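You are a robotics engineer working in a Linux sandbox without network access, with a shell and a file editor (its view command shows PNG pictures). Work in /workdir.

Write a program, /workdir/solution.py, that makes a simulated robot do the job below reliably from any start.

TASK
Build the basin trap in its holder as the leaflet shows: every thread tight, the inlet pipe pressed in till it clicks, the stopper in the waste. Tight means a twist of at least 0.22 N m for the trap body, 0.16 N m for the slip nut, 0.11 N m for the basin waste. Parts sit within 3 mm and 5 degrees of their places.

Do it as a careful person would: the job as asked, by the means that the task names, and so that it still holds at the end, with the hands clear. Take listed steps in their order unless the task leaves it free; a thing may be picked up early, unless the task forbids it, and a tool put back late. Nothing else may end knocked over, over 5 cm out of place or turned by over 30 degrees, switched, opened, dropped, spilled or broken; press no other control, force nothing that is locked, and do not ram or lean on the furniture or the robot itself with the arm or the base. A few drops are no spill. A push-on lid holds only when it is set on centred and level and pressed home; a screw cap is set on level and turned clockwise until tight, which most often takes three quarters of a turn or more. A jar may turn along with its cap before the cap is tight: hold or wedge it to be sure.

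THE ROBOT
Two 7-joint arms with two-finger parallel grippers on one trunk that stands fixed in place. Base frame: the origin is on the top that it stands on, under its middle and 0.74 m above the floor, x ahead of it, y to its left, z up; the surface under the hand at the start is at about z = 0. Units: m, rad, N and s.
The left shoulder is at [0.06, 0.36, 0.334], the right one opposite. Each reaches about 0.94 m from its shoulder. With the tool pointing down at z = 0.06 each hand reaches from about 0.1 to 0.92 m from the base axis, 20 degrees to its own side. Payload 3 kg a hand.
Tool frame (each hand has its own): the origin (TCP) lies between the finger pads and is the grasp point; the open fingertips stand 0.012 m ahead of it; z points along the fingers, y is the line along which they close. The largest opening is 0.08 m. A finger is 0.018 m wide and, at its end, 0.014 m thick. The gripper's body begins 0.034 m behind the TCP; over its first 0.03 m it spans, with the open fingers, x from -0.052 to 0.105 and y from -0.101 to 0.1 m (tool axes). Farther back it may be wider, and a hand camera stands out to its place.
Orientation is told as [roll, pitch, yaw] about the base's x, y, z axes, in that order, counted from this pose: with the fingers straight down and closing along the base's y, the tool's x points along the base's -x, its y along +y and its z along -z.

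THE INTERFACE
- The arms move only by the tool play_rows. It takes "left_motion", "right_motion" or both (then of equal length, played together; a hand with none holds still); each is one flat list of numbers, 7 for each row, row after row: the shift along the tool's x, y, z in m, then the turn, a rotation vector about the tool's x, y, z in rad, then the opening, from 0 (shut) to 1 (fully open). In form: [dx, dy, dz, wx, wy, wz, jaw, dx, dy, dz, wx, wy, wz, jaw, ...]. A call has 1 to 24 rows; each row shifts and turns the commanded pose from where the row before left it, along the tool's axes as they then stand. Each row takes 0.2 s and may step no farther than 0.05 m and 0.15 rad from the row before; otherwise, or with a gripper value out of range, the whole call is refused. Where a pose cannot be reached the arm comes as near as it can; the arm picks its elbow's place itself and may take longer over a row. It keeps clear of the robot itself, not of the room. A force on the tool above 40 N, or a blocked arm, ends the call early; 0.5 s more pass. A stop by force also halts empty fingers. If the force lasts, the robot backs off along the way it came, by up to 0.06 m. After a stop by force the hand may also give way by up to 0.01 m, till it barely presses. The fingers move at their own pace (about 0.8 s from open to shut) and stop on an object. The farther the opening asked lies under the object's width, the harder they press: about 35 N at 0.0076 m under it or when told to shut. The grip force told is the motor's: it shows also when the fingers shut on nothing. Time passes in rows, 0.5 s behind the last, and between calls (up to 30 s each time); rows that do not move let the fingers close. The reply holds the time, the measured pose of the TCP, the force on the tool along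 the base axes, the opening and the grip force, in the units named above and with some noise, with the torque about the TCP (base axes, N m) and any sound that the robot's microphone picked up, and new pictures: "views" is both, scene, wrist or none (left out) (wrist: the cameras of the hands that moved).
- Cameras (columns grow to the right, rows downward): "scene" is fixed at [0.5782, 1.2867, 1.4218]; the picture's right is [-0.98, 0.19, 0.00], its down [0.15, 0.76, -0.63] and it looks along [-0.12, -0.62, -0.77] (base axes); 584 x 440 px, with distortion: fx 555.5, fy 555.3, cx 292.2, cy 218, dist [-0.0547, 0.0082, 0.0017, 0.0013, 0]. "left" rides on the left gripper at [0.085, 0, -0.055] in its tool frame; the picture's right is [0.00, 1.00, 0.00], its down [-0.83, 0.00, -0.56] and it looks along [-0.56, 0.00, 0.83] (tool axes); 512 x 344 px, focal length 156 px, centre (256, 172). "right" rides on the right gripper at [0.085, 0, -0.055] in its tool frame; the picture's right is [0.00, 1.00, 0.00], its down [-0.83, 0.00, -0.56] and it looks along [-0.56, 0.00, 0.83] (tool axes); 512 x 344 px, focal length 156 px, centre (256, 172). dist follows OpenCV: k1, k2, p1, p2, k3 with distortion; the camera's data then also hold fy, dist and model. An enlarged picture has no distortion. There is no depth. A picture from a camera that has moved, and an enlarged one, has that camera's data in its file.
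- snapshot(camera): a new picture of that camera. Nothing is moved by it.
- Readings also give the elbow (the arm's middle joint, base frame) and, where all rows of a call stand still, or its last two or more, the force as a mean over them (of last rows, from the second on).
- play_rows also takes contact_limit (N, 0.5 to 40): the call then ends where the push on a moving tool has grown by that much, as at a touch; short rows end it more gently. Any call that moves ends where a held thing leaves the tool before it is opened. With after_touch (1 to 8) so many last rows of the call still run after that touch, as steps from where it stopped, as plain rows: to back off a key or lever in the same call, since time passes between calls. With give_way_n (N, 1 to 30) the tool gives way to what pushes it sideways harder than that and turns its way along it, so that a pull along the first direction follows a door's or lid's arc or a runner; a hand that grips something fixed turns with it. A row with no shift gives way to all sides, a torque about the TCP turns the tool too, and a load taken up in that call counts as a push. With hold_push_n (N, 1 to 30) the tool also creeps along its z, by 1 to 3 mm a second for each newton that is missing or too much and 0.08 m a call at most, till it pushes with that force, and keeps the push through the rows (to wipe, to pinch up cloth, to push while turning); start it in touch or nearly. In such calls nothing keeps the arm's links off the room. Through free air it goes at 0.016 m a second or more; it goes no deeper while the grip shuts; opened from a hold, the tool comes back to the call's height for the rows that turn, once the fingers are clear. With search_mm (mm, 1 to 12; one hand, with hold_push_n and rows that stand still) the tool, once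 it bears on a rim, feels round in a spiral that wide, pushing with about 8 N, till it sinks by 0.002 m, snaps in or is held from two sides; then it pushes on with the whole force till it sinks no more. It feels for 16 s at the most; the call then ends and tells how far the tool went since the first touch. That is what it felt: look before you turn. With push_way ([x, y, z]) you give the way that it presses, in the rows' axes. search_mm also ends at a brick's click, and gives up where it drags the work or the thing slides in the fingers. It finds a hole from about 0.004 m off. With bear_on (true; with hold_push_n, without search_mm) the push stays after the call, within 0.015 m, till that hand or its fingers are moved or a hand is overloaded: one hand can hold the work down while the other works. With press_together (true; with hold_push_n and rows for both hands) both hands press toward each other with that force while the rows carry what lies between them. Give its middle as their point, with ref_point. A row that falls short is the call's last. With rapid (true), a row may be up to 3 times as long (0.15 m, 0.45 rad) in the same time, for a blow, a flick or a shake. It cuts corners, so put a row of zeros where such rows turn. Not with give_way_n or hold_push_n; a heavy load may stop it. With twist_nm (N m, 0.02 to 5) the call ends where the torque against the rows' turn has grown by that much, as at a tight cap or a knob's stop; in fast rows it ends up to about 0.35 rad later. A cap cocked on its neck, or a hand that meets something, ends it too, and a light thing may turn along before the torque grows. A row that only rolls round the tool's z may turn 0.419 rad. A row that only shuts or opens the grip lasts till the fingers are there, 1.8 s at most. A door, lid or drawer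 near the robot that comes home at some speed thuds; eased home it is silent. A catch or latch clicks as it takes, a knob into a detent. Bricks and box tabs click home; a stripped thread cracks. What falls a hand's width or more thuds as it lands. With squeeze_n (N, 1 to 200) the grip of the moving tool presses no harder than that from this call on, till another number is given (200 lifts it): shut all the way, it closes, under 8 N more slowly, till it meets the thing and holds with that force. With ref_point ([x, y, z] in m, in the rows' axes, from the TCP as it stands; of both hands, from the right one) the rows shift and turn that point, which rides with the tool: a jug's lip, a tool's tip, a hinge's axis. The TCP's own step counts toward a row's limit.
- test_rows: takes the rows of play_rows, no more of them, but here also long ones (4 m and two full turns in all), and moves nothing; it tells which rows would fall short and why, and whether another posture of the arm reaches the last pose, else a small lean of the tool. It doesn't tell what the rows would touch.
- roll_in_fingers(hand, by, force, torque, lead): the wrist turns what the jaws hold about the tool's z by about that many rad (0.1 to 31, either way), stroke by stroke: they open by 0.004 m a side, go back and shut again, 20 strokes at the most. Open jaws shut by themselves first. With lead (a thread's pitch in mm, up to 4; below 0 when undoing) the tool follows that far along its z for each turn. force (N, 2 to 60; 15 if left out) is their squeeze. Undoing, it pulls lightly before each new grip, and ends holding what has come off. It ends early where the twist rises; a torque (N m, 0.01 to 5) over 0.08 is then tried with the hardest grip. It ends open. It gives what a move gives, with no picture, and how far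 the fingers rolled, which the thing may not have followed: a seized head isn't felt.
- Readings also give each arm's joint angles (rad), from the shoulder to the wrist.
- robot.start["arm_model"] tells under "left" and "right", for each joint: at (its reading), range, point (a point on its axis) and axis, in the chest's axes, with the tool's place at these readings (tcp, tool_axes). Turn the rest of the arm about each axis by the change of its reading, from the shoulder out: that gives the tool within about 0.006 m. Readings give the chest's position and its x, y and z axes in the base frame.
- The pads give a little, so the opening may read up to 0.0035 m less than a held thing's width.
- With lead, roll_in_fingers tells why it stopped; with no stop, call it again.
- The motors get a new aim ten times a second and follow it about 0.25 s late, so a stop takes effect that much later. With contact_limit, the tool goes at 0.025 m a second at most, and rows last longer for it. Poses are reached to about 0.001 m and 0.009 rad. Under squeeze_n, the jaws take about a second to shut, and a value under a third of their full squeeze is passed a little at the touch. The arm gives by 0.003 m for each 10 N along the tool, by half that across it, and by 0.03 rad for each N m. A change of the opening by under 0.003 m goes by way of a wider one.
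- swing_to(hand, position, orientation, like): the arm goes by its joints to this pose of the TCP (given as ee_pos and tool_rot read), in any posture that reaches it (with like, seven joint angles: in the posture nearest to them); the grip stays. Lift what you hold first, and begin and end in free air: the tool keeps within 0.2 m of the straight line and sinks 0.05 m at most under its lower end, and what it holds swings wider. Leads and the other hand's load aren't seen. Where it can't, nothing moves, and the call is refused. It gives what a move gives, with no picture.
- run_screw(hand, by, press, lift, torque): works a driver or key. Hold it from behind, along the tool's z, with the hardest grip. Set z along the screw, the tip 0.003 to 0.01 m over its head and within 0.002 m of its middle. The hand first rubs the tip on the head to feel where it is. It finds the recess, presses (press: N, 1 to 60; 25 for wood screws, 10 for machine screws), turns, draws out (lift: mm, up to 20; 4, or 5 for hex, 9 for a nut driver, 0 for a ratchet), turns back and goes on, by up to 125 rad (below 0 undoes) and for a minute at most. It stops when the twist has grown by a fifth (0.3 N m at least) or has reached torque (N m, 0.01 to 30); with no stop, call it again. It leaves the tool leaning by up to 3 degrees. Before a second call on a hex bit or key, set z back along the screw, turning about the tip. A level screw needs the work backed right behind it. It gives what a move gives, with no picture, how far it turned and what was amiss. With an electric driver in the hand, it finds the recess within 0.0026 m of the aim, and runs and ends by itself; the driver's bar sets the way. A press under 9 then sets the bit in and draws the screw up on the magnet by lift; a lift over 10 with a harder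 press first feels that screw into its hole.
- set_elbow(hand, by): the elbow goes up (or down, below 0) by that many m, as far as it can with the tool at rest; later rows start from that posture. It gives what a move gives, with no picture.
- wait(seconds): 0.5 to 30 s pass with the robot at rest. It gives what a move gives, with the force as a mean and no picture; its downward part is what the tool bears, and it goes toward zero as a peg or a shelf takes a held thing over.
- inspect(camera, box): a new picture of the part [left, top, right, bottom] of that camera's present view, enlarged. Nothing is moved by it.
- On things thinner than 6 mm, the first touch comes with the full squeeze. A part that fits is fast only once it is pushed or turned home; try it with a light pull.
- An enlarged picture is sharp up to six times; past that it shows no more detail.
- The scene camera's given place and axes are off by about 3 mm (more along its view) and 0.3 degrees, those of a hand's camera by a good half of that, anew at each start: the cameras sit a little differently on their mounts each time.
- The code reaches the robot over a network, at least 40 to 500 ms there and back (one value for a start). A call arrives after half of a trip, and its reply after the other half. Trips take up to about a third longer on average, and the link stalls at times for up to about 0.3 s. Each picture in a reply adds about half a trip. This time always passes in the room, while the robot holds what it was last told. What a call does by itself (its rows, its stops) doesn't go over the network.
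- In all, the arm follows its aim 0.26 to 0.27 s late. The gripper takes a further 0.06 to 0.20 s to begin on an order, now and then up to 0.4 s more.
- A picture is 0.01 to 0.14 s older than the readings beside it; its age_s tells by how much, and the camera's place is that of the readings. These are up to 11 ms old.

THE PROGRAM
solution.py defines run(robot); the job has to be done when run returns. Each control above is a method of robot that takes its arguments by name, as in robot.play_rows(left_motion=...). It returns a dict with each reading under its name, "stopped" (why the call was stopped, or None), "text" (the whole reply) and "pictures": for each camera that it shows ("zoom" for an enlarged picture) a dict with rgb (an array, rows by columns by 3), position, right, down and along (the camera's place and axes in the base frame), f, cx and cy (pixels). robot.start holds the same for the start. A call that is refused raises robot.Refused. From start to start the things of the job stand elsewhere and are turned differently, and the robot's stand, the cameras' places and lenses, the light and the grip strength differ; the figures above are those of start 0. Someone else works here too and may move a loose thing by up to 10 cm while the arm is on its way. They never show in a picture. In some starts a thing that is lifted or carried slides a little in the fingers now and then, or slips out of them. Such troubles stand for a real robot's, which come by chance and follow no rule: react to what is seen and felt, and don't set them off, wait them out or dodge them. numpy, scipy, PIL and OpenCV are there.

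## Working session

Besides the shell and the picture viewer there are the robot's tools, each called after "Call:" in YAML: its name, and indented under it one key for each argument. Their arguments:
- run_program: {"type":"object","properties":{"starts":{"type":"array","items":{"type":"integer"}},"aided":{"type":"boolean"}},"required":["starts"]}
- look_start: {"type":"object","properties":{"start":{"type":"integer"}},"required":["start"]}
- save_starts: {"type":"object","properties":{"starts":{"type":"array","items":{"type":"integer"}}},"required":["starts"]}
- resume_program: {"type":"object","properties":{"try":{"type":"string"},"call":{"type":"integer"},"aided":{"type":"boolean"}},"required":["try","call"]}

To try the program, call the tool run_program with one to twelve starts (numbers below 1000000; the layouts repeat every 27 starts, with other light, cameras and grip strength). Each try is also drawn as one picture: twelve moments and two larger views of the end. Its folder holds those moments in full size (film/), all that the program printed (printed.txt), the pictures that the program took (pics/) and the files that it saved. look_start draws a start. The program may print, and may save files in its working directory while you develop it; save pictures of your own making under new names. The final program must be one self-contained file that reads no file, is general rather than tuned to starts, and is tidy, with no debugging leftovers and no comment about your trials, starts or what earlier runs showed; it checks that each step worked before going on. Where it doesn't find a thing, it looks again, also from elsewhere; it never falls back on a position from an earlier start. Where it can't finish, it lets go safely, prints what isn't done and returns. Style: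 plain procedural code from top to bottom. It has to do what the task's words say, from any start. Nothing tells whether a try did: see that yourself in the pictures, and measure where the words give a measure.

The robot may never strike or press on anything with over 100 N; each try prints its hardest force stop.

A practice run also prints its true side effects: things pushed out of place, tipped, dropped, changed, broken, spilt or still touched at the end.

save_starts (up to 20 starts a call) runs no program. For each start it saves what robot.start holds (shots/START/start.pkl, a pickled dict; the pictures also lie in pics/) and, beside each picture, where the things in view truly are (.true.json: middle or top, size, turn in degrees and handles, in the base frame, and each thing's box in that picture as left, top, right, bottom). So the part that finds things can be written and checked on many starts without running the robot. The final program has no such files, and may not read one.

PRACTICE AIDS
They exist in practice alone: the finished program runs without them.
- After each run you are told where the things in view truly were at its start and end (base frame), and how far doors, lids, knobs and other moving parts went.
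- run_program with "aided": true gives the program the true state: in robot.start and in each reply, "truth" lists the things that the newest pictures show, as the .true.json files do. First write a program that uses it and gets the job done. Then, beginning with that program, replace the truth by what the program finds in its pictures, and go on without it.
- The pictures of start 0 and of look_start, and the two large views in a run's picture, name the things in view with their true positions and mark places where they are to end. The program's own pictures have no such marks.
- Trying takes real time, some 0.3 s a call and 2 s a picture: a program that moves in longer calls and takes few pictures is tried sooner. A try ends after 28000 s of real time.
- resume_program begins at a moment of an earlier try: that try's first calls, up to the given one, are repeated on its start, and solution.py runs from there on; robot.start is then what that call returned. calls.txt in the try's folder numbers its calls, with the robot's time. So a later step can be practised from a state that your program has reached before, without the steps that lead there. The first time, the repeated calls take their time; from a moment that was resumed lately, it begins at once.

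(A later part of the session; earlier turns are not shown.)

```bash
cd /workdir && cat src/50_plan.py
```

```text
# ---------------------------------------------------------------- planning

def tipped(name):
    return S['things'][name]['axes'][2, 2] < np.cos(STEEP)


def middle_of(name):
    return S['things'][name]['foot'] + S['things'][name]['axes'][:, 2] * PARTS[name]['height'] / 2


def top_of(name):
    return S['things'][name]['foot'][2] + foot_height(name, -S['things'][name]['axes'])


def obstacles():
    """Upright cylinders that stand for the things on the table: name, then x, y, radius and top."""
    found = []
    if S['holder'] is not None:
        found += [('holder', (*S['holder'][:2], 0.078, 0.012)), ('holder', (*S['holder'][:2], 0.04, HOLDER_TOP))]
    if S['board'] is not None:
        along = heading(S['board'][2])[:2]
        found += [('board', (*(S['board'][:2] + s * along), 0.048, RIB_TOP)) for s in np.linspace(-0.08, 0.08, 5)]
    for name, thing in S['things'].items():
        if name != S['held']:
            radius, span = PARTS[name]['radius'], thing['axes'][:2, 2] * PARTS[name]['height']
            count = int(np.hypot(*span) / (1.8 * radius)) + 1
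            found += [(name, (*(thing['foot'][:2] + (piece + 0.5) / count * span),
                              np.hypot(radius, np.hypot(*span) / count / 2), top_of(name))) for piece in range(count)]
            if name == 'trap body':
                outlet = thing['foot'] + thing['axes'] @ [0.038, 0, OUTLET_HEIGHT]
                found.append(('outlet', (*outlet[:2], 0.026, outlet[2] + OUTLET[1, 2])))
    return found


def trap_top(without=None):
    """How high the trap stands, with a part that has tipped over on it."""
    return max([HOLDER_TOP] + [top_of(name) if tipped(name) else S['things'][name]['foot'][2] + PARTS[name]['height']
                               for name in S['built'] if name != without])


def room_at(spots, skip=()):
    """How much room each of these places on the table has for a hand to work in, but for the things in skip."""
    posts = [cylinder[:3] for name, cylinder in obstacles() if name not in skip]
    posts += [(x, y, 0.15) for x, y, _ in [*SHOULDERS, 0 * UP]]
    reach = np.linalg.norm((spots[:, None] - SHOULDERS)[..., :2], axis=2)
    return np.min([np.hypot(spots[:, 0] - x, spots[:, 1] - y) - radius for x, y, radius in posts]
                  + [(spots @ planes[:, :3].T - planes[:, 3]).max(1) - 0.08 for planes in S['solids'].values()]
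                  + [(S['table'][:, 3] - spots @ S['table'][:, :3].T).min(1), spots[:, 0] - 0.1,
                     np.minimum(reach - 0.25, 0.85 - reach).max(1)], 0)


def free_spots(near):
    """Some places on the table before the robot that have room all round, the best first."""
    spots, best = map_points(10).reshape(-1, 3), []
    room = room_at(spots)
    order = np.argsort(np.linalg.norm(spots - near, axis=1) + 6 * np.maximum(0.11 - room, 0))
    for spot in spots[order[room[order] > 0.06]]:
        if len(best) < 10 and all(np.linalg.norm(spot - other) > 0.055 for other in best):
            best.append(spot)
    return best


def plan_column(hand, low, rise, axes, opening, skip=(), way=UP, tries=6):
    """The ways, best first, in which a tool with any of these axes can draw back from its low place."""
    index, q = postures(hand, low, axes, tries)
    if not len(q):
        return []
    low, way = (np.broadcast_to(vectors, (len(axes), 3))[index] for vectors in (low, way))
    axes, track, gap, good = axes[index], [], np.ones(len(q)), np.ones(len(q), bool)
    for distance in np.linspace(0, rise, int(rise / 0.03) + 2):
        q, done = inverse(hand, low + distance * way, axes, q, rounds=8)
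        track.append(q)
        gap, good = np.minimum(gap, clearance(hand, q, opening, skip=skip, alone=True)), good & done
    cost = (np.maximum(awkwardness(hand, track[0]), awkwardness(hand, q)) + 1000 * np.maximum(0.04 - gap, 0) ** 2
            + 0.015 / (np.clip(gap, 0, 0.04) + 0.002))
    return [dict(hand=hand, cost=cost[i], index=index[i], axes=axes[i], way=way[i], track=np.array(track)[:, i],
                 opening=opening) for i in np.argsort(cost) if good[i] and gap[i] > 0]


def cheapest(plans, what):
    if not plans:
        raise Trouble('no arm can reach ' + what)
    return min(plans, key=lambda plan: plan['cost'])


def nearest_plan(plans, what):
    """The best of the plans, counting how far their arms have to swing."""
    return cheapest([dict(plan, cost=plan['cost'] + 0.07 * np.abs(plan['track'][-1] - joints(plan['hand'])).max())
                     for plan in plans], what)


def wide_opening(name):
    """An opening that clears a part where it is gripped."""
    return 2 * PARTS[name]['radius'] + 0.011 if name in SEALS else min(STEPS[name]['width'] + 0.025, FULL_OPENING)


def finger_depth(axes):
    """How far below the TCP the lowest corner of a fingertip lies."""
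    return FINGER_WIDTH / 2 * abs(axes[2, 0]) - FINGERTIP * axes[2, 2]


def above_table(place, axes):
    """Whether the gripper's body clears the table in this pose."""
    return place[2] + (HAND_BALLS[:, :3] @ axes[2] - HAND_BALLS[:, 3]).min() > 0.005


def placing_axes(name, hold, free=False):
    """Tool axes that stand a held part upright, and turned as the holder or the leaflet asks unless free."""
    tilt = np.cross(hold[1][:, 2], -UP)
    size = np.arctan2(np.linalg.norm(tilt), -hold[1][2, 2])
    level = turned(unit(tilt) * size) if size > 0.03 else np.eye(3)
    front, yaws = TOOL_DOWN @ level @ hold[1][:, 0], YAWS
    if name == 'trap cup' and not free:
        yaws = S['holder'][2] + np.arange(6) * np.pi / 3 - bearing(front)
    if name == 'trap body' and not free:
        yaws = np.array([bearing(S['table'][3]) + TURN_TO_TIGHT - bearing(front)])
    return tool_axes(yaws) @ level


def plan_over_trap(hand, name, foot_in_hand, axes):
    """Ways, best first, to lower a held part from above the trap to its place; a thread wants room in the wrist."""
    rest = np.append(S['holder'][:2], trap_top() if name in SEALS else STEPS[name]['seat'])
    plans = plan_column(hand, rest - axes @ foot_in_hand, trap_top() + (0.03 if name in SEALS else 0.022) - rest[2],
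                        axes, wide_opening(name), S['built'] + ['holder', 'outlet'])
    for plan in plans if STEPS[name]['twist'] else []:
        plan['cost'] += 0.15 * (plan['track'][0, 6] - S['arm'][hand]['range'][6].mean()) ** 2
    return sorted(plans, key=lambda plan: plan['cost'])


def plan_set_down(hand):
    """A way to set the held part on a free spot: upright, else so that it tips upright, else lying."""
    name, (foot_in_hand, axes_in_hand) = S['held'], S['hold']
    part, spots = PARTS[name], free_spots(S['things'][name]['foot'] * [1, 1, 0])
    upright, lean = placing_axes(name, S['hold'], free=True), np.arctan2(axes_in_hand[0, 2], -axes_in_hand[2, 2])
    choices = [(share * part['tipping'], gap) for gap in (0, 0.014) for share in (0, 0.3, 0.6, 0.85)]
    for tilt, gap in choices + sorted((lying + more, 0) for lying in part['lying'] for more in (0, 0.25, 0.5)):
        axes = upright @ turned([0, -np.copysign(tilt, lean), 0])
        feet = -part['height'] / 2 * axes @ axes_in_hand[:, 2]
        feet[:, 2] = foot_height(name, axes[0] @ axes_in_hand) + gap
        if above_table(feet[0] - axes[0] @ foot_in_hand, axes[0]):
            plans = [dict(plan, cost=plan['cost'] + 0.25 * rank, foot=spot + feet[plan['index']], tilt=tilt, gap=gap)
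                     for rank, spot in enumerate(spots)
                     for plan in plan_column(hand, spot + feet - axes @ foot_in_hand, 0.07, axes, FULL_OPENING)]
            if plans:
                return nearest_plan(plans, 'the table')
    raise Trouble('there is no room to set the %s down' % name)


def level_grasps(name):
    """Ways to grip a part that stands level: tool axes, the TCP as seen from the part's foot, and a cost."""
    grip, on_rib = STEPS[name]['grip'], S['things'][name]['foot'][2] > RIB_TOP / 2
    choices = [(S['board'][2] + np.add.outer([np.pi / 2, -np.pi / 2], np.multiply(shares, ASLANT[name])).ravel(),
                grip, cost) for shares, cost in (([0, -0.3, 0.3], 0), ([-0.65, 0.65], 1), ([-1, 1], 2)) if on_rib]
    choices += [(YAWS + between * YAWS[1], max(grip, FINGERTIP + 0.001), 12 * on_rib + 9 * abs(between))
                for between in (0, -1 / 3, 1 / 3)]
    for yaws, grip, cost in choices:
        for lean in LEANS:
            axes = tool_axes(yaws) @ turned([0, lean, 0])
            yield axes, (grip + finger_depth(axes[0]) - FINGERTIP) * UP, cost + 4 * (lean != 0) + 2 * abs(lean)


def fallen_grasps(name):
    """The same for a part in any pose: the fingers close across its axis, and lean so that they can stand it up.

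    Where there is no room for that, they take it askew by its middle.
    """
    foot, axis, part = S['things'][name]['foot'], S['things'][name]['axes'][:, 2], PARTS[name]
    height, width = part['height'], 2 * part['radius']
    upended = axis[2] < (-0.7 if name == 'trap body' else -0.33)
    grip = np.clip(height - 0.034, 0.006, 0.018) if upended else min(STEPS[name]['grip'], height - 0.004)
    for yaw in bearing(axis) + YAWS[::2]:
        skew = np.arcsin(min(abs(heading(yaw + np.pi / 2) @ axis), 0.999))
        span = min((width + FINGER_WIDTH * np.sin(skew)) / np.cos(skew), width * np.cos(skew) + height * np.sin(skew))
        if skew > 0.1 and (span > FULL_OPENING - 0.007 or name in SEALS):
            continue
        for lean in (0, 0.3, -0.3, -0.5, 0.6, 0.8, 1.0):
            axes = tool_axes(yaw) @ turned([0, lean, 0])
            release = np.arctan2(axis @ axes[:, 0], -axis @ axes[:, 2])
            short = max(release - 1.1, -0.65 - release, 0)
            cost = 4 * short + 10 * (short > 0.85 * part['tipping']) + 0.7 * abs(lean) + abs(release)
            offset = (0 if name in SEALS else grip if skew < 0.1 else height / 2) * axis
            offset[2] = max(offset[2], finger_depth(axes) + 0.0015 - (0 if name in SEALS else foot[2]))
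            yield axes[None], offset, cost + 8 * (skew > 0.1) + 4 * skew
            if name not in SEALS and skew < 0.1:
                yield axes[None], offset + 0.006 * UP, cost + 0.5


def plan_grasp(name):
    """The best hand and way to take a part from where it is, if there is one.

    A part that is not yet due, has fallen or has to be taken aslant is only set aside, unless it is a seal.
    Otherwise the same hand must also be able to set it on the trap.
    """
    thing, level, due, plans = S['things'][name], stands_level(name), name == list(STEPS)[len(S['built'])], []
    opening = wide_opening(name) if level or name in SEALS else FULL_OPENING
    for axes, offset, cost in sorted((level_grasps if level else fallen_grasps)(name), key=lambda choice: choice[2]):
        if plans and cost > cheapest(plans, name)['cost']:
            break
        if not above_table(thing['foot'] + offset, axes[0]):
            continue
        aside = name not in SEALS and not (due and level and axes[0, 2, 2] < -0.999)
        own = [name] + (['board'] if level else ['board', 'holder']) * int(name in SEALS and thing['foot'][2] > 0.005)
        own += ['outlet'] * int(name == 'trap body' and (not aside or abs(thing['axes'][2, 2]) < 0.7))
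        hold = -offset @ axes[0], axes[0].T @ thing['axes']
        for hand in HANDS:
            grasps = plan_column(hand, thing['foot'] + offset, foot_height(name, -thing['axes']) + 0.05 - offset[2],
                                 axes, opening, own, unit(UP - axes[:, :, 2]), 6 if level else 12)
            over = [dict(cost=2, track=np.zeros((0, 7)))]
            if grasps and not aside:
                over = plan_over_trap(hand, name, hold[0], placing_axes(name, hold, free=True))
            for plan in grasps if over else []:
                plan['cost'] += cost + over[0]['cost'] + 0.15 * (hand != S['hand'])
                plan['cost'] += outlet_cost(plan, over) if name == 'trap body' and not aside else 0
                plans.append(dict(plan, offset=offset, aside=aside, level=level,
                                  busy=np.vstack([plan['track'][::-1], over[0]['track']])))
    return cheapest(plans, name) if plans else None


def plan_nudge(name):
    """A way for shut fingers to come down behind a part and push it over the table to where it has more room."""
    own, lengths, top = [name] + ['outlet'] * (name == 'trap body'), np.arange(0, 0.13, 0.03), top_of(name)
    posts = np.array([cylinder for one, cylinder in obstacles() if one in own])
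    middle, pushes, plans = middle_of(name) * [1, 1, 0], [], []
    for way in heading(YAWS):
        room = room_at(middle + np.outer(lengths, way), own)
        squeezed = np.maximum(min(room[0], PARTS[name]['radius'] + 0.02) - np.minimum.accumulate(room), 0)
        costs = 80 * (2 * squeezed - np.minimum(room, 0.11)) + 10 * lengths + S['random'].uniform()
        pushes += [(costs + abs(lean), way, lean) for lean in LEANS]
    for costs, way, lean in sorted(pushes, key=lambda push: push[0][1:].min()):
        if plans and costs[1:].min() > cheapest(plans, name)['cost'] - 1:
            break
        axes = tool_axes(bearing(way) + YAWS[::2]) @ turned([0, lean, 0])
        low = middle - (((middle[:2] - posts[:, :2]) @ way[:2] + posts[:, 2]).max() + 0.02) * way
        low[2] = finger_depth(axes[0]) + max(min(top / 2, 0.014), top - 0.042)
        for hand in HANDS if above_table(low, axes[0]) else ():
            for plan in plan_column(hand, low, 0.08, axes, 0, way=unit(UP - axes[:, :, 2]), tries=3)[:8]:
                places = low + np.outer(lengths + 0.015, way)
                q, done = inverse(hand, places, plan['axes'], plan['track'][[0] * len(lengths)], rounds=12)
                free = np.cumprod(done & (clearance(hand, q, 0, skip=own, alone=True) > 0.002)).sum()
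                plans += [dict(plan, cost=plan['cost'] / 3 + costs[i], low=low, end=places[i],
                               busy=np.vstack([plan['track'][::-1], q[:i + 1]])) for i in range(1, free)]
    return cheapest(plans, 'the ' + name)


def outlet_cost(grasp, over):
    """What speaks against a grasp of the trap body: an outlet out of sight, or an awkward turn to set it on."""
    outlet = grasp['axes'].T @ S['things']['trap body']['axes']
    wanted = placing_axes('trap body', (None, outlet))[0]
    costs = [plan['cost'] for plan in over if plan['axes'][:, 1] @ wanted[:, 1] > 0.99]
    return 2 * (outlet[0, 0] - 0.3) ** 2 + min(costs + [over[0]['cost'] + 5]) - over[0]['cost']


def plan_steadying():
    """A way for one hand to hold the inlet pipe from the side, with one for the other to turn the waste above it."""
    inlet, inward = S['things']['inlet pipe']['foot'], heading(YAWS)
    level = np.stack([np.tile(-UP, (len(YAWS), 1)), np.cross(UP, inward), inward], -1) @ turned([0, 0.07, 0])
    neck = np.append(inlet[:2], STEADY_HEIGHT) - 0.003 * inward
    flange = np.append(inlet[:2], STEPS['basin waste']['seat'] + STEPS['basin waste']['grip'])
    swing = np.outer([-0.5, 0, 0.5], np.eye(7)[6]) * STROKE
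    pairs = []
    for hand in HANDS:
        helper = other_hand(hand)
        turns = plan_column(hand, flange, 0.04, tool_axes(YAWS), FULL_OPENING, S['built'])
        for side in plan_column(helper, neck, 0.07, level, 0.06, S['built'], -level[:, :, 2], tries=16)[:40]:
            theirs, radii = robot_balls(helper, side['track'][0], 0.04)
            for turn in [one for one in turns if (one['index'] - side['index']) % (len(YAWS) // 2) == 0][:4]:
                low, high = turn['track'][0] + swing, turn['track'][-1] + swing
                gaps = np.array([ball_gap(*robot_balls(hand, q, FULL_OPENING), theirs[0], radii).min()
                                 for q in (low, high)]) - [0.012, ARM_GAP + 0.004]
                cost = side['cost'] + awkwardness(hand, low).max() + 1500 * (np.maximum(0.025 - gaps, 0) ** 2).sum()
                pairs += [dict(cost=cost, side=side, turn=turn)] * int(gaps.min() > 0)
    return cheapest(pairs, 'the inlet pipe from the side')


def make_room(hand, busy):
    """Have the other arm wait where it is clear of this hand's arm in the busy postures, and best on its way there."""
    other = other_hand(hand)
    parks = np.array([joints(other)] + [[swing, lift, 0, bend, 0, np.pi - lift - bend, -0.8]
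                                        for swing in np.linspace(-2.7, 2.7, 28)
                                        for lift, bend in ((-0.1, 2.15), (-0.5, 2.4), (-0.9, 2.5), (-0.9, 2.2))])
    gap, gap_on_way = (
        ball_gap(*robot_balls(other, parks, FULL_OPENING), middles.reshape(-1, 3), np.tile(radii, len(middles)))
        for middles, radii in (robot_balls(hand, q, FULL_OPENING)
                               for q in (np.vstack([joints(hand), busy]), np.linspace(joints(hand), busy[0], 6))))
    room = np.array([clearance(other, q, FULL_OPENING, alone=True) for q in np.linspace(parks, parks[0], 6)[:-2]])
    distance = np.abs(parks - parks[0])[:, :6].max(1)
    cost = (200 * (np.maximum(0.08 - np.array([gap, gap_on_way]), 0) ** 2).sum(0)
            + 2000 * np.maximum(0.03 - room[0], 0) ** 2 - 15 * np.minimum(room.min(0), 0)
            + 100 * ((gap < ARM_GAP + 0.004) | (room[0] < 0.002))
            + 0.04 * distance + 0.1 * (distance > 0) + 0.3 * np.maximum(parks[:, 0], 0))
    for best in np.argsort(cost)[:6]:
        if best == 0 or find_way(other, parks[best]):
            return travel(other, parks[best]) if best else None


def go_to_start(plan):
    """Bring a plan's hand to the far end of its way, with the other arm clear of it."""
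    make_room(plan['hand'], plan.get('busy', plan['track'][::-1]))
    travel(plan['hand'], plan['track'][-1])
```

```bash
cd /workdir && cat src/70_work.py
```

```text
# ---------------------------------------------------------------- the steps

def holds(hand):
    """Whether the shut fingers have something between them."""
    return S['jaw'][hand] == 0 and S['now'][hand + '_opening'] > 0.005


def grips_rightly(hand, name):
    return abs(S['now'][hand + '_opening'] - STEPS[name]['width']) < 0.004


def check_grip(hand):
    if not holds(hand):
        raise Missing('the %s slipped from the fingers' % S['held'])
    if S['ready'] and not grips_rightly(hand, S['held']):
        S['ready'] = False
        raise Trouble('the %s has slid in the fingers' % S['held'])


def take_hold(hand, name, ready=True):
    """Note how a part that has just been gripped sits in the fingers, and whether it can go on the trap like that."""
    (tcp, tool), thing, part = pose(hand), S['things'][name], PARTS[name]
    foot, axes = tool.T @ (thing['foot'] - tcp), tool.T @ thing['axes']
    squared = turned(np.cross(axes[:, 2], unit(axes[:, 2] * [1, 0, 1])))
    foot, axes = squared @ foot, squared @ axes
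    if name in SOFT_SEALS:
        axes = np.column_stack([np.cross([0, 1, 0], axes[:, 2]), [0, SQUASHED, 0], axes[:, 2]])
    S['held'], S['hold'], S['ready'] = name, (foot, axes), ready
    S['fallen'].discard(name)
    heights = np.linspace(min(part['height'] / 2, 0.6 * part['radius']), part['height'], 4)
    balls = [(height * UP, part['radius']) for height in heights]
    balls += [(np.array([0.04, 0, OUTLET_HEIGHT]), 0.025)] * (name == 'trap body')
    S['load'][hand] = [[*(foot + axes @ middle), radius] for middle, radius in balls]


def let_go(hand, opening):
    S['held'], S['load'][hand] = None, ()
    set_opening(hand, opening)


def rise_to(hand, height):
    if pose(hand)[0][2] < height:
        shift(hand, (height - pose(hand)[0][2]) * UP)


def hover(hand):
    """Bring the empty hand above the trap."""
    above = np.append(S['holder'][:2], trap_top() + 0.04)
    if np.linalg.norm((pose(hand)[0] - above)[:2]) > 0.06:
        go_to_start(nearest_plan(plan_column(hand, above, 0, tool_axes(YAWS), FULL_OPENING), 'the trap'))
    rise_to(hand, above[2])


def nudge(name):
    """Push a part over the table toward more room; it then has to be found anew."""
    plan = plan_nudge(name)
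    S['hand'] = hand = plan['hand']
    set_opening(hand, 0, squeeze_n=10)
    go_to_start(plan)
    above = pose(hand)[0]
    if approach(hand, plan['low'], plan['axes'], plan['way'], touch=3):
        glide(hand, plan['end'], contact_limit=5)
        glide(hand, plan['low'], contact_limit=5)
    bar(plan['low'], plan['axes'])
    glide(hand, above)
    set_opening(hand, FULL_OPENING)
    S['fallen'].add(name)
    del S['things'][name]


def make_way(name):
    """Set a loose part aside that stands next to one which cannot be gripped; if there is none, push that one."""
    distances = {other: np.linalg.norm((middle_of(other) - middle_of(name))[:2]) for other in S['things']
                 if other not in (name, *S['built'], *SEALS)}
    for other in sorted(distances, key=distances.get):
        if distances[other] < 0.11 and plan_grasp(other):
            pick_up(other)
            return set_down(S['hand'])
    nudge(name)


def pick_up(name):
    """Take a part from the table and lift it; look for it anew if it is no longer where it was."""
    for _ in range(7):
        if name not in S['things']:
            search(name, S['last seen'].get(name))
        if name not in S['things']:
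            raise Trouble('the %s is nowhere to be seen' % name)
        thing, S['last seen'][name] = S['things'][name], S['things'][name]['foot']
        plan, planned = plan_grasp(name), dict(thing)
        if not plan:
            make_way(name)
            continue
        S['hand'] = hand = plan['hand']
        go_to_start(plan)
        set_opening(hand, plan['opening'])
        if not measure_on_table(hand, name):
            del S['things'][name]
            continue
        moved, turn = thing['foot'] - planned['foot'], thing['axes'].T @ planned['axes']
        if turn[2, 2] < 0.8:
            bar(planned['foot'] + plan['offset'], plan['axes'])
        if (np.linalg.norm(moved) > 0.008 or turn[2, 2] < 0.99 or stands_level(name) != plan['level']
                or name == 'trap body' and plan['level'] and turn[0, 0] < 0.8):
            continue
        place, above = thing['foot'] + plan['offset'], pose(hand)[0] + moved
        if approach(hand, place, plan['axes'], plan['way']) or np.linalg.norm(pose(hand)[0] - place) < 0.003:
            set_opening(hand, 0, squeeze_n=STEPS[name]['squeeze'])
            if holds(hand) and (plan['aside'] or grips_rightly(hand, name)):
                take_hold(hand, name, not plan['aside'])
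                glide(hand, above + 0.01 * UP)
                return check_grip(hand)
            set_opening(hand, plan['opening'])
        bar(place, plan['axes'])
        S['fallen'].add(name)
        glide(hand, above)
    raise Trouble('the %s cannot be gripped' % name)


def set_down(hand):
    """Set the held part on a free spot of the table, and draw the open hand up."""
    name, S['ready'] = S['held'], False
    S['fallen'].add(name)
    line_up(hand, True)
    plan = plan_set_down(hand)
    go_to_start(plan)
    check_grip(hand)
    above = pose(hand)[0]
    line_up(hand, True)
    place = plan['foot'] + (0 if plan['gap'] else 0.004) * UP - plan['axes'] @ S['hold'][0]
    if not approach(hand, place, plan['axes']) and pose(hand)[0][2] > place[2] + 0.015:
        bar(place, plan['axes'])
        glide(hand, above)
        raise Trouble('the %s is stopped above the table' % name)
    if not plan['gap']:
        push_down(hand, 2)
    thing = held_pose(hand)
    if plan['tilt'] < PARTS[name]['tipping']:
        thing.update(foot=thing['foot'] * [1, 1, 0], axes=turned(bearing(thing['axes'][:, 0]) * UP))
    let_go(hand, plan['opening'])
    rise_to(hand, above[2])


def line_up(hand, free, also=()):
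    """Look at the held part and the other points given; gives the nearest tool axes that set it on, and the view."""
    name, thing = S['held'], held_pose(hand)
    view = close_up(hand, np.vstack([cage(name, thing['foot'], thing['axes'], 0.006 if len(also) else 0.02), *also]))
    measure_hold(hand, view)
    choices = placing_axes(name, S['hold'], free)
    return choices[np.argmax(choices[:, :, 1] @ pose(hand)[1][:, 1])], view


def bring_over_trap(hand, name):
    """Carry the held part over the trap and line it up; gives the middle of the trap's top and the tool's axes."""
    if name in ('trap cup', 'trap body'):
        line_up(hand, False)
    free = False
    plans = plan_over_trap(hand, name, S['hold'][0], placing_axes(name, S['hold']))
    if not plans and name == 'trap body':
        plans, free = plan_over_trap(hand, name, S['hold'][0], placing_axes(name, S['hold'], free=True)), True
    go_to_start(nearest_plan(plans, 'the trap'))
    for attempt in range(4):
        check_grip(hand)
        axes, view = line_up(hand, free, np.append(S['holder'][:2], trap_top()) + 0.03 * heading(YAWS))
        mouth, seen = measure_mouth(hand, view)
        turn = Rot.from_matrix(axes @ pose(hand)[1].T).magnitude()
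        if turn < 0.06 and held_pose(hand)['foot'][2] > trap_top() + 0.012 and (seen or attempt > 1):
            break
        glide(hand, mouth + 0.025 * UP - axes @ (S['hold'][0] + [0 if seen else 0.025, 0, 0]), axes)
    return mouth, axes


def insert(hand, name):
    """Set the held part down on the trap, feeling round for the way in if it catches."""
    mouth, axes = bring_over_trap(hand, name)
    place, rest, searches = mouth + 0.002 * UP - axes @ S['hold'][0], STEPS[name]['rest'], 0
    if approach(hand, place, axes):
        settle(hand, place, 0.0007)
    for _ in range(10):
        check_grip(hand)
        height = held_pose(hand)['foot'][2]
        if height > rest + 0.005:
            shift(hand, (rest + 0.003 - height) * UP, stride=0.005, contact_limit=5)
        push_down(hand, 10 if name == 'inlet pipe' and height < rest + 0.006 else 4)
        reached = held_pose(hand)['foot'][2]
        if reached < rest + (0.004 if not STEPS[name]['twist'] else 0.0028 if searches else 0.0018):
            return check_grip(hand)
        if height - reached < 0.001:
            if searches == 2:
                break
            push_down(hand, 8, search_mm=3)
            searches += 1
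    raise Trouble('the %s does not go in' % name)


def drop_ring(hand, name):
    """Let the held ring go just above the trap, as well centred as the arm can."""
    mouth, axes = bring_over_trap(hand, name)
    place = mouth - axes @ S['hold'][0]
    place[2] = max(place[2], mouth[2] + finger_depth(axes)) + 0.0012
    if not approach(hand, place, axes, touch=4):
        if pose(hand)[0][2] > place[2] + 0.005:
            raise Trouble('the %s is stopped above the trap' % name)
        place[2] = max(place[2], pose(hand)[0][2] + 0.0015)
    settle(hand, place, 0.0004)
    check_grip(hand)
    let_go(hand, 2 * PARTS[name]['radius'] + 0.004)
    set_opening(hand, wide_opening(name))
    S['things'][name].update(foot=np.append(mouth[:2], STEPS[name]['seat']), axes=np.eye(3))


def seat_ring(hand, name):
    """See that a ring is down; one that hangs on the rim is pressed level and wiped off it with shut fingers.

    A steep one would slide off under the press, so it is first stroked level from its low side.
    """
    height, _, press_at, wipe = RIMS[name]
    rim = np.append(S['things'][name]['foot'][:2], height)
    for attempt in range(5):
        hover(hand)
        glide(hand, np.append(rim[:2], trap_top() + 0.04), tool_axes(tool_angles(pose(hand)[1])[2]))
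        hanging = ring_high_side(hand, name, rim, 0.08 - 0.03 * attempt)
        if hanging is None:
            return
        side, tilt = hanging
        place = rim + press_at * side + (FINGERTIP + 0.009) * UP
        axes, skip = tool_axes(bearing(side) + np.array([0, np.pi])), S['built'] + ['holder', 'outlet']
        plan = nearest_plan(plan_column(hand, place, trap_top() + 0.04 - place[2], axes, 0, skip), 'the rim')
        set_opening(hand, 0, squeeze_n=10)
        go_to_start(plan)
        if tilt > 0.5 and name in SOFT_SEALS:
            stroke = (press_at + 0.02) * side
            shift(hand, -stroke)
            shift(hand, (trap_top() + FINGERTIP + 0.007 - pose(hand)[0][2]) * UP, contact_limit=3)
            shift(hand, stroke, stride=0.004, contact_limit=5)
        approach(hand, place, plan['axes'], touch=3)
        push_down(hand, 2)
        play(hand, [[*(plan['axes'].T @ side * wipe / 10), 0, 0, 0]] * 10, hold_push_n=2)
        hover(hand)
        set_opening(hand, 0.06)
    raise Trouble('the %s hangs on the rim' % name)


def look_at_trap(hand, name):
    """Draw the open hand up and tell how far above its seat a part stands.

    A part that has fallen there must be found in the same pose from two sides.
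    """
    hover(hand)
    thing, turn, seen = S['things'][name], np.copysign(0.9, wrist_turn(hand)) * UP, []
    for attempt in range(3):
        if attempt:
            shift(hand, 0 * UP, turn)
        height = measure_on_trap(hand, name)
        if height is not None:
            top, axis = thing['foot'] + PARTS[name]['height'] * thing['axes'][:, 2], thing['axes'][:, 2]
            if name not in S['fallen'] or any(np.linalg.norm(top - other[0]) < 0.004 and axis @ other[1] > 0.99
                                              for other in seen):
                S['fallen'].discard(name)
                return height
            seen.append((top, axis))
    raise Missing('the %s is not on the trap' % name)


def reach_round(hand, name, plan=None):
    """Bring the open fingers down round a part that stands on the trap, so that they will close across its axis."""
    thing, grip = S['things'][name], STEPS[name]['grip']
    if plan is None:
        plan = nearest_plan([dict(one, cost=one['cost'] + 200 * (one['axes'][:, 1] @ thing['axes'][:, 2]) ** 2)
                             for one in plan_over_trap(hand, name, grip * UP, tool_axes(YAWS))], 'the trap')
        make_room(hand, plan['track'])
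    travel(hand, inverse(hand, np.append(thing['foot'][:2], trap_top() + 0.04), plan['axes'], plan['track'][0])[0][0])
    set_opening(hand, wide_opening(name))
    look_at_trap(hand, name)
    if not approach(hand, thing['foot'] + grip * thing['axes'][:, 2], plan['axes']):
        raise Trouble('the fingers do not get round the ' + name)


def take_off(hand, name):
    """Grip the part that the fingers are round; if a light pull lifts it off the trap, it is held as if picked up."""
    thing = S['things'][name]
    set_opening(hand, 0, squeeze_n=STEPS[name]['squeeze'])
    if S['now'][hand + '_opening'] < STEPS[name]['width'] - 0.004:
        raise Missing('the %s is not on the trap' % name)
    if not shift(hand, 0.008 * UP, stride=0.002, contact_limit=2)['stopped']:
        thing['foot'] = pose(hand)[0] - STEPS[name]['grip'] * thing['axes'][:, 2]
        S['built'].remove(name)
        take_hold(hand, name)


def lift_tipped(hand, name):
    """Grip a part that has tipped over on the trap across its axis, above all that is built, to set it aside."""
    thing, part = S['things'][name], PARTS[name]
    axis, floor = thing['axes'][:, 2], trap_top(name) + FINGERTIP + 0.001
    place = thing['foot'] + axis * (STEPS[name]['grip'] - 0.004 if axis[2] > 0.7 else part['height'] / 2)
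    place[2] = max(place[2], floor, top_of(name) - 0.03)
    yaws = bearing(axis) + (YAWS if axis[2] < -0.99 else np.array([0, np.pi]))
    plan = nearest_plan([plan for one in HANDS for plan in plan_column(
        one, place, top_of(name) + 0.04 - place[2], tool_axes(yaws), FULL_OPENING, S['built'] + ['holder', 'outlet'])],
        'the ' + name)
    S['hand'] = hand = plan['hand']
    go_to_start(plan)
    set_opening(hand, FULL_OPENING)
    if not approach(hand, place, plan['axes'], touch=3) and pose(hand)[0][2] > place[2] + 0.01:
        raise Trouble('the fingers do not get round the ' + name)
    set_opening(hand, 0, squeeze_n=STEPS[name]['squeeze'])
    if not holds(hand):
        raise Missing('the %s is not on the trap' % name)
    S['built'].remove(name)
    take_hold(hand, name, False)
    shift(hand, (trap_top() + 0.02 + foot_height(name, thing['axes']) - thing['foot'][2]) * UP, stride=0.005)


def roll(hand, angle, twist):
    """Turn what the fingers are round, following its thread; gives how far they rolled and what stopped them."""
    reply = call('roll_in_fingers', hand=hand, by=angle, force=25, torque=twist,
                 lead=float(np.sign(angle)) * THREAD_PITCH * 1000)
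    S['jaw'][hand] = min(reply[hand + '_opening'] / FULL_OPENING, 1)
    return reply.get('fingers rolled', 0), reply['stopped']


def come_clear(hand, name):
    """Open the fingers wide after a hard grip; a light grip first frees a part that clings to a pad and pulls on it."""
    for _ in range(4):
        set_opening(hand, 0, squeeze_n=10)
        set_opening(hand, wide_opening(name))
        if np.linalg.norm(call('wait', seconds=1)[hand + '_mean force']) < 0.7:
            return


def screw_in(hand, name):
    """Turn a part that stands on its thread till it is tight; one that binds early is taken off to be set on anew."""
    step, rolled, tight = STEPS[name], 0, False
    if not S['held']:
        reach_round(hand, name)
    S['held'], S['load'][hand] = None, ()
    axis, run = pose(hand)[0][:2], 2 * np.pi * (step['rest'] - step['seat']) / THREAD_PITCH
    while not tight and rolled < (run + 1 if name == 'basin waste' else 2 * run):
        angle, stopped = roll(hand, run / 2 if rolled else 1.5, step['twist'])
        rolled, tight = rolled + max(angle, 1), 'torque asked' in str(stopped)
        if stopped and not tight:
            raise Trouble('the %s cannot be turned on: %s' % (name, stopped))
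        if abs(joints(hand)[2]) > 0.5:
            call('set_elbow', hand=hand, by=0.2)
        yaw = tool_angles(pose(hand)[1])[2] + (0 if tight else wrist_turn(hand))
        glide(hand, np.append(axis, pose(hand)[0][2]), tool_axes(yaw))
    come_clear(hand, name)
    if not tight and name == 'basin waste':
        rise_to(hand, trap_top() + 0.04)
        hand, tight = tighten_waste(), True
    if not tight:
        raise Trouble('the %s does not come tight' % name)
    if look_at_trap(hand, name) > (0.0045 if rolled > 0.7 * run and name != 'basin waste' else 0.003):
        reach_round(hand, name)
        roll(hand, -rolled - 3, 1.0)
        take_off(hand, name)
        raise Trouble('the %s does not run down its thread' % name)


def tighten_waste():
    """The inlet pipe would turn along, so one hand holds it from the side while the other tightens the waste."""
    plan = plan_steadying()
    side, hand, helper = plan['side'], plan['turn']['hand'], plan['side']['hand']
    S['hand'], step = hand, STEPS['basin waste']
    go_to_start(side)
    set_opening(helper, side['opening'])
    back, inward = pose(helper)[0], side['axes'][:, 2]
    try:
        if not approach(helper, forward(helper, side['track'][0])[0][0], side['axes'], -inward):
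            raise Trouble('the %s hand does not get round the inlet pipe' % helper)
        set_opening(helper, 0, squeeze_n=30)
        if abs(S['now'][helper + '_opening'] - STEPS['dip pipe']['width']) > 0.004:
            raise Trouble('the %s hand has not got the inlet pipe' % helper)
        reach_round(hand, 'basin waste', plan['turn'])
        for back_stroke in [STROKE / 2] + [STROKE] * 17:
            shift(hand, 0 * UP, back_stroke * UP)
            set_opening(hand, 0, squeeze_n=step['squeeze'])
            stopped = play(hand, [[0, 0, 0, 0, 0, STROKE / 22]] * 22, twist_nm=step['twist'])['stopped']
            set_opening(hand, step['width'] + 0.012)
            if stopped:
                break
    finally:
        set_opening(hand, FULL_OPENING)
        rise_to(hand, trap_top() + 0.04)
        set_opening(helper, side['opening'])
        glide(helper, back)
    if 'torque grew' not in str(stopped):
        raise Trouble('the basin waste does not come tight')
    return hand


def put_on(hand, name):
    """Bring the held part to the trap; the inlet pipe is pressed till it clicks, a threaded part stays in the hand."""
    S['sounds'] = ''
    (drop_ring if name in SEALS else insert)(hand, name)
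    for force in (10, 16, 22):
        if name == 'inlet pipe' and 'snap' not in S['sounds']:
            push_down(hand, force, rows=10)
    if S['held']:
        held_pose(hand)
        if not STEPS[name]['twist'] or pose(hand)[1][2, 2] > -0.999:
            let_go(hand, wide_opening(name))
    S['built'].append(name)


def secure(hand, name):
    """Check a part that is on the trap and do what it still needs; one that is not down is taken off again."""
    step = STEPS[name]
    if name in SEALS:
        return seat_ring(hand, name)
    if not S['held']:
        home = look_at_trap(hand, name) < step['rest'] - step['seat'] + 0.003
        if name == 'inlet pipe':
            home = 'snap' in S['sounds']
        if tipped(name):
            lift_tipped(hand, name)
            raise Trouble('the %s has tipped over on the trap' % name)
        if not home:
            reach_round(hand, name)
            take_off(hand, name)
            raise Trouble('the %s is not home' % name)
    if step['twist']:
        screw_in(hand, name)


def back_off(name, missing):
    """After a mishap, draw the hand up with what it still holds, and note where the part may be.

    One that was lost over the trap, or last seen there and nowhere since, is looked for on the trap.
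    """
    hand, socket = S['hand'], np.append(S['holder'][:2], 0)
    slipped = S['held'] and (missing or not holds(hand))
    if slipped:
        S['held'], S['last seen'][name] = None, held_pose(hand)['foot'] * [1, 1, 0]
    over_trap = name in S['last seen'] and np.linalg.norm(S['last seen'][name] - socket) < 0.02
    if over_trap and (slipped or name not in S['things']):
        S['things'][name], missing = dict(foot=socket + STEPS[name]['rest'] * UP, axes=np.eye(3)), False
        S['built'].append(name)
    if not S['held']:
        S['fallen'].add(name)
        let_go(hand, max(wide_opening(name), S['now'][hand + '_opening']))
    if np.linalg.norm((pose(hand)[0] - socket)[:2]) < 0.06:
        rise_to(hand, trap_top() + (0.03 + STEPS[name]['grip'] if S['held'] else 0.04))
    if missing and name in S['built']:
        S['built'].remove(name)
        S['last seen'][name] = socket
    if not S['held'] and name not in S['built']:
        S['things'].pop(name, None)


def build_in(name):
    """Do one step of the leaflet, going on from wherever a mishap leaves it, after every third with a new grip."""
    S['barred'] = []
    for attempt in range(14):
        try:
            if name not in S['built']:
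                if not S['held']:
                    pick_up(name)
                if not S['ready']:
                    set_down(S['hand'])
                    continue
                put_on(S['hand'], name)
            secure(S['hand'], name)
            S['things'][name]['foot'][2] = STEPS[name]['seat']
            return
        except Trouble as trouble:
            print('Trying again:', trouble)
            back_off(S['held'] or name, isinstance(trouble, Missing))
            S['ready'] = S['ready'] and attempt % 3 < 2
    raise Trouble('the %s could not be built in' % name)


def give_up(hand):
    """Let go of a part that is still held: on a free spot, or failing that on whatever lies under it."""
    try:
        set_down(hand)
    except (Trouble, S['robot'].Refused) as trouble:
        print('Letting go where the hand is:', trouble)
        if holds(hand):
            S['held'], height = None, held_pose(hand)['foot'][2]
            shift(hand, -height * UP, contact_limit=4)
        let_go(hand, FULL_OPENING)


def begin(robot):
    S.clear()
    S.update(robot=robot, now=robot.start, sounds='', random=np.random.default_rng(0), hand='right', held=None,
             arm={hand: load_arm(robot.start, hand) for hand in HANDS}, jaw=dict.fromkeys(HANDS, 1.0),
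             load=dict.fromkeys(HANDS, ()), lens={}, balance={}, socket={}, solids={}, things={}, built=[],
             fallen=set(), barred=[], ready=False, holder=None, board=None, table=None)
    S['mount error'], S['last seen'] = dict.fromkeys(HANDS, np.zeros(6)), {}
    for hand in HANDS:
        view, (tcp, axes) = view_of(hand, robot.start['pictures'][hand]), pose(hand)
        S['lens'][hand] = dict(view, place=axes.T @ (view['place'] - tcp), axes=axes.T @ view['axes'])


def run(robot):
    begin(robot)
    to_do = list(STEPS)
    try:
        survey()
        for hand in HANDS:
            calibrate(hand)
        while to_do:
            build_in(to_do[0])
            print('Done:', to_do.pop(0))
    except Exception as trouble:
        print('Stopped: %s. Not done: %s.' % (trouble, ', '.join(to_do)))
        if S['held']:
            give_up(S['hand'])
    rise_to(S['hand'], pose(S['hand'])[0][2] + 0.06)
```

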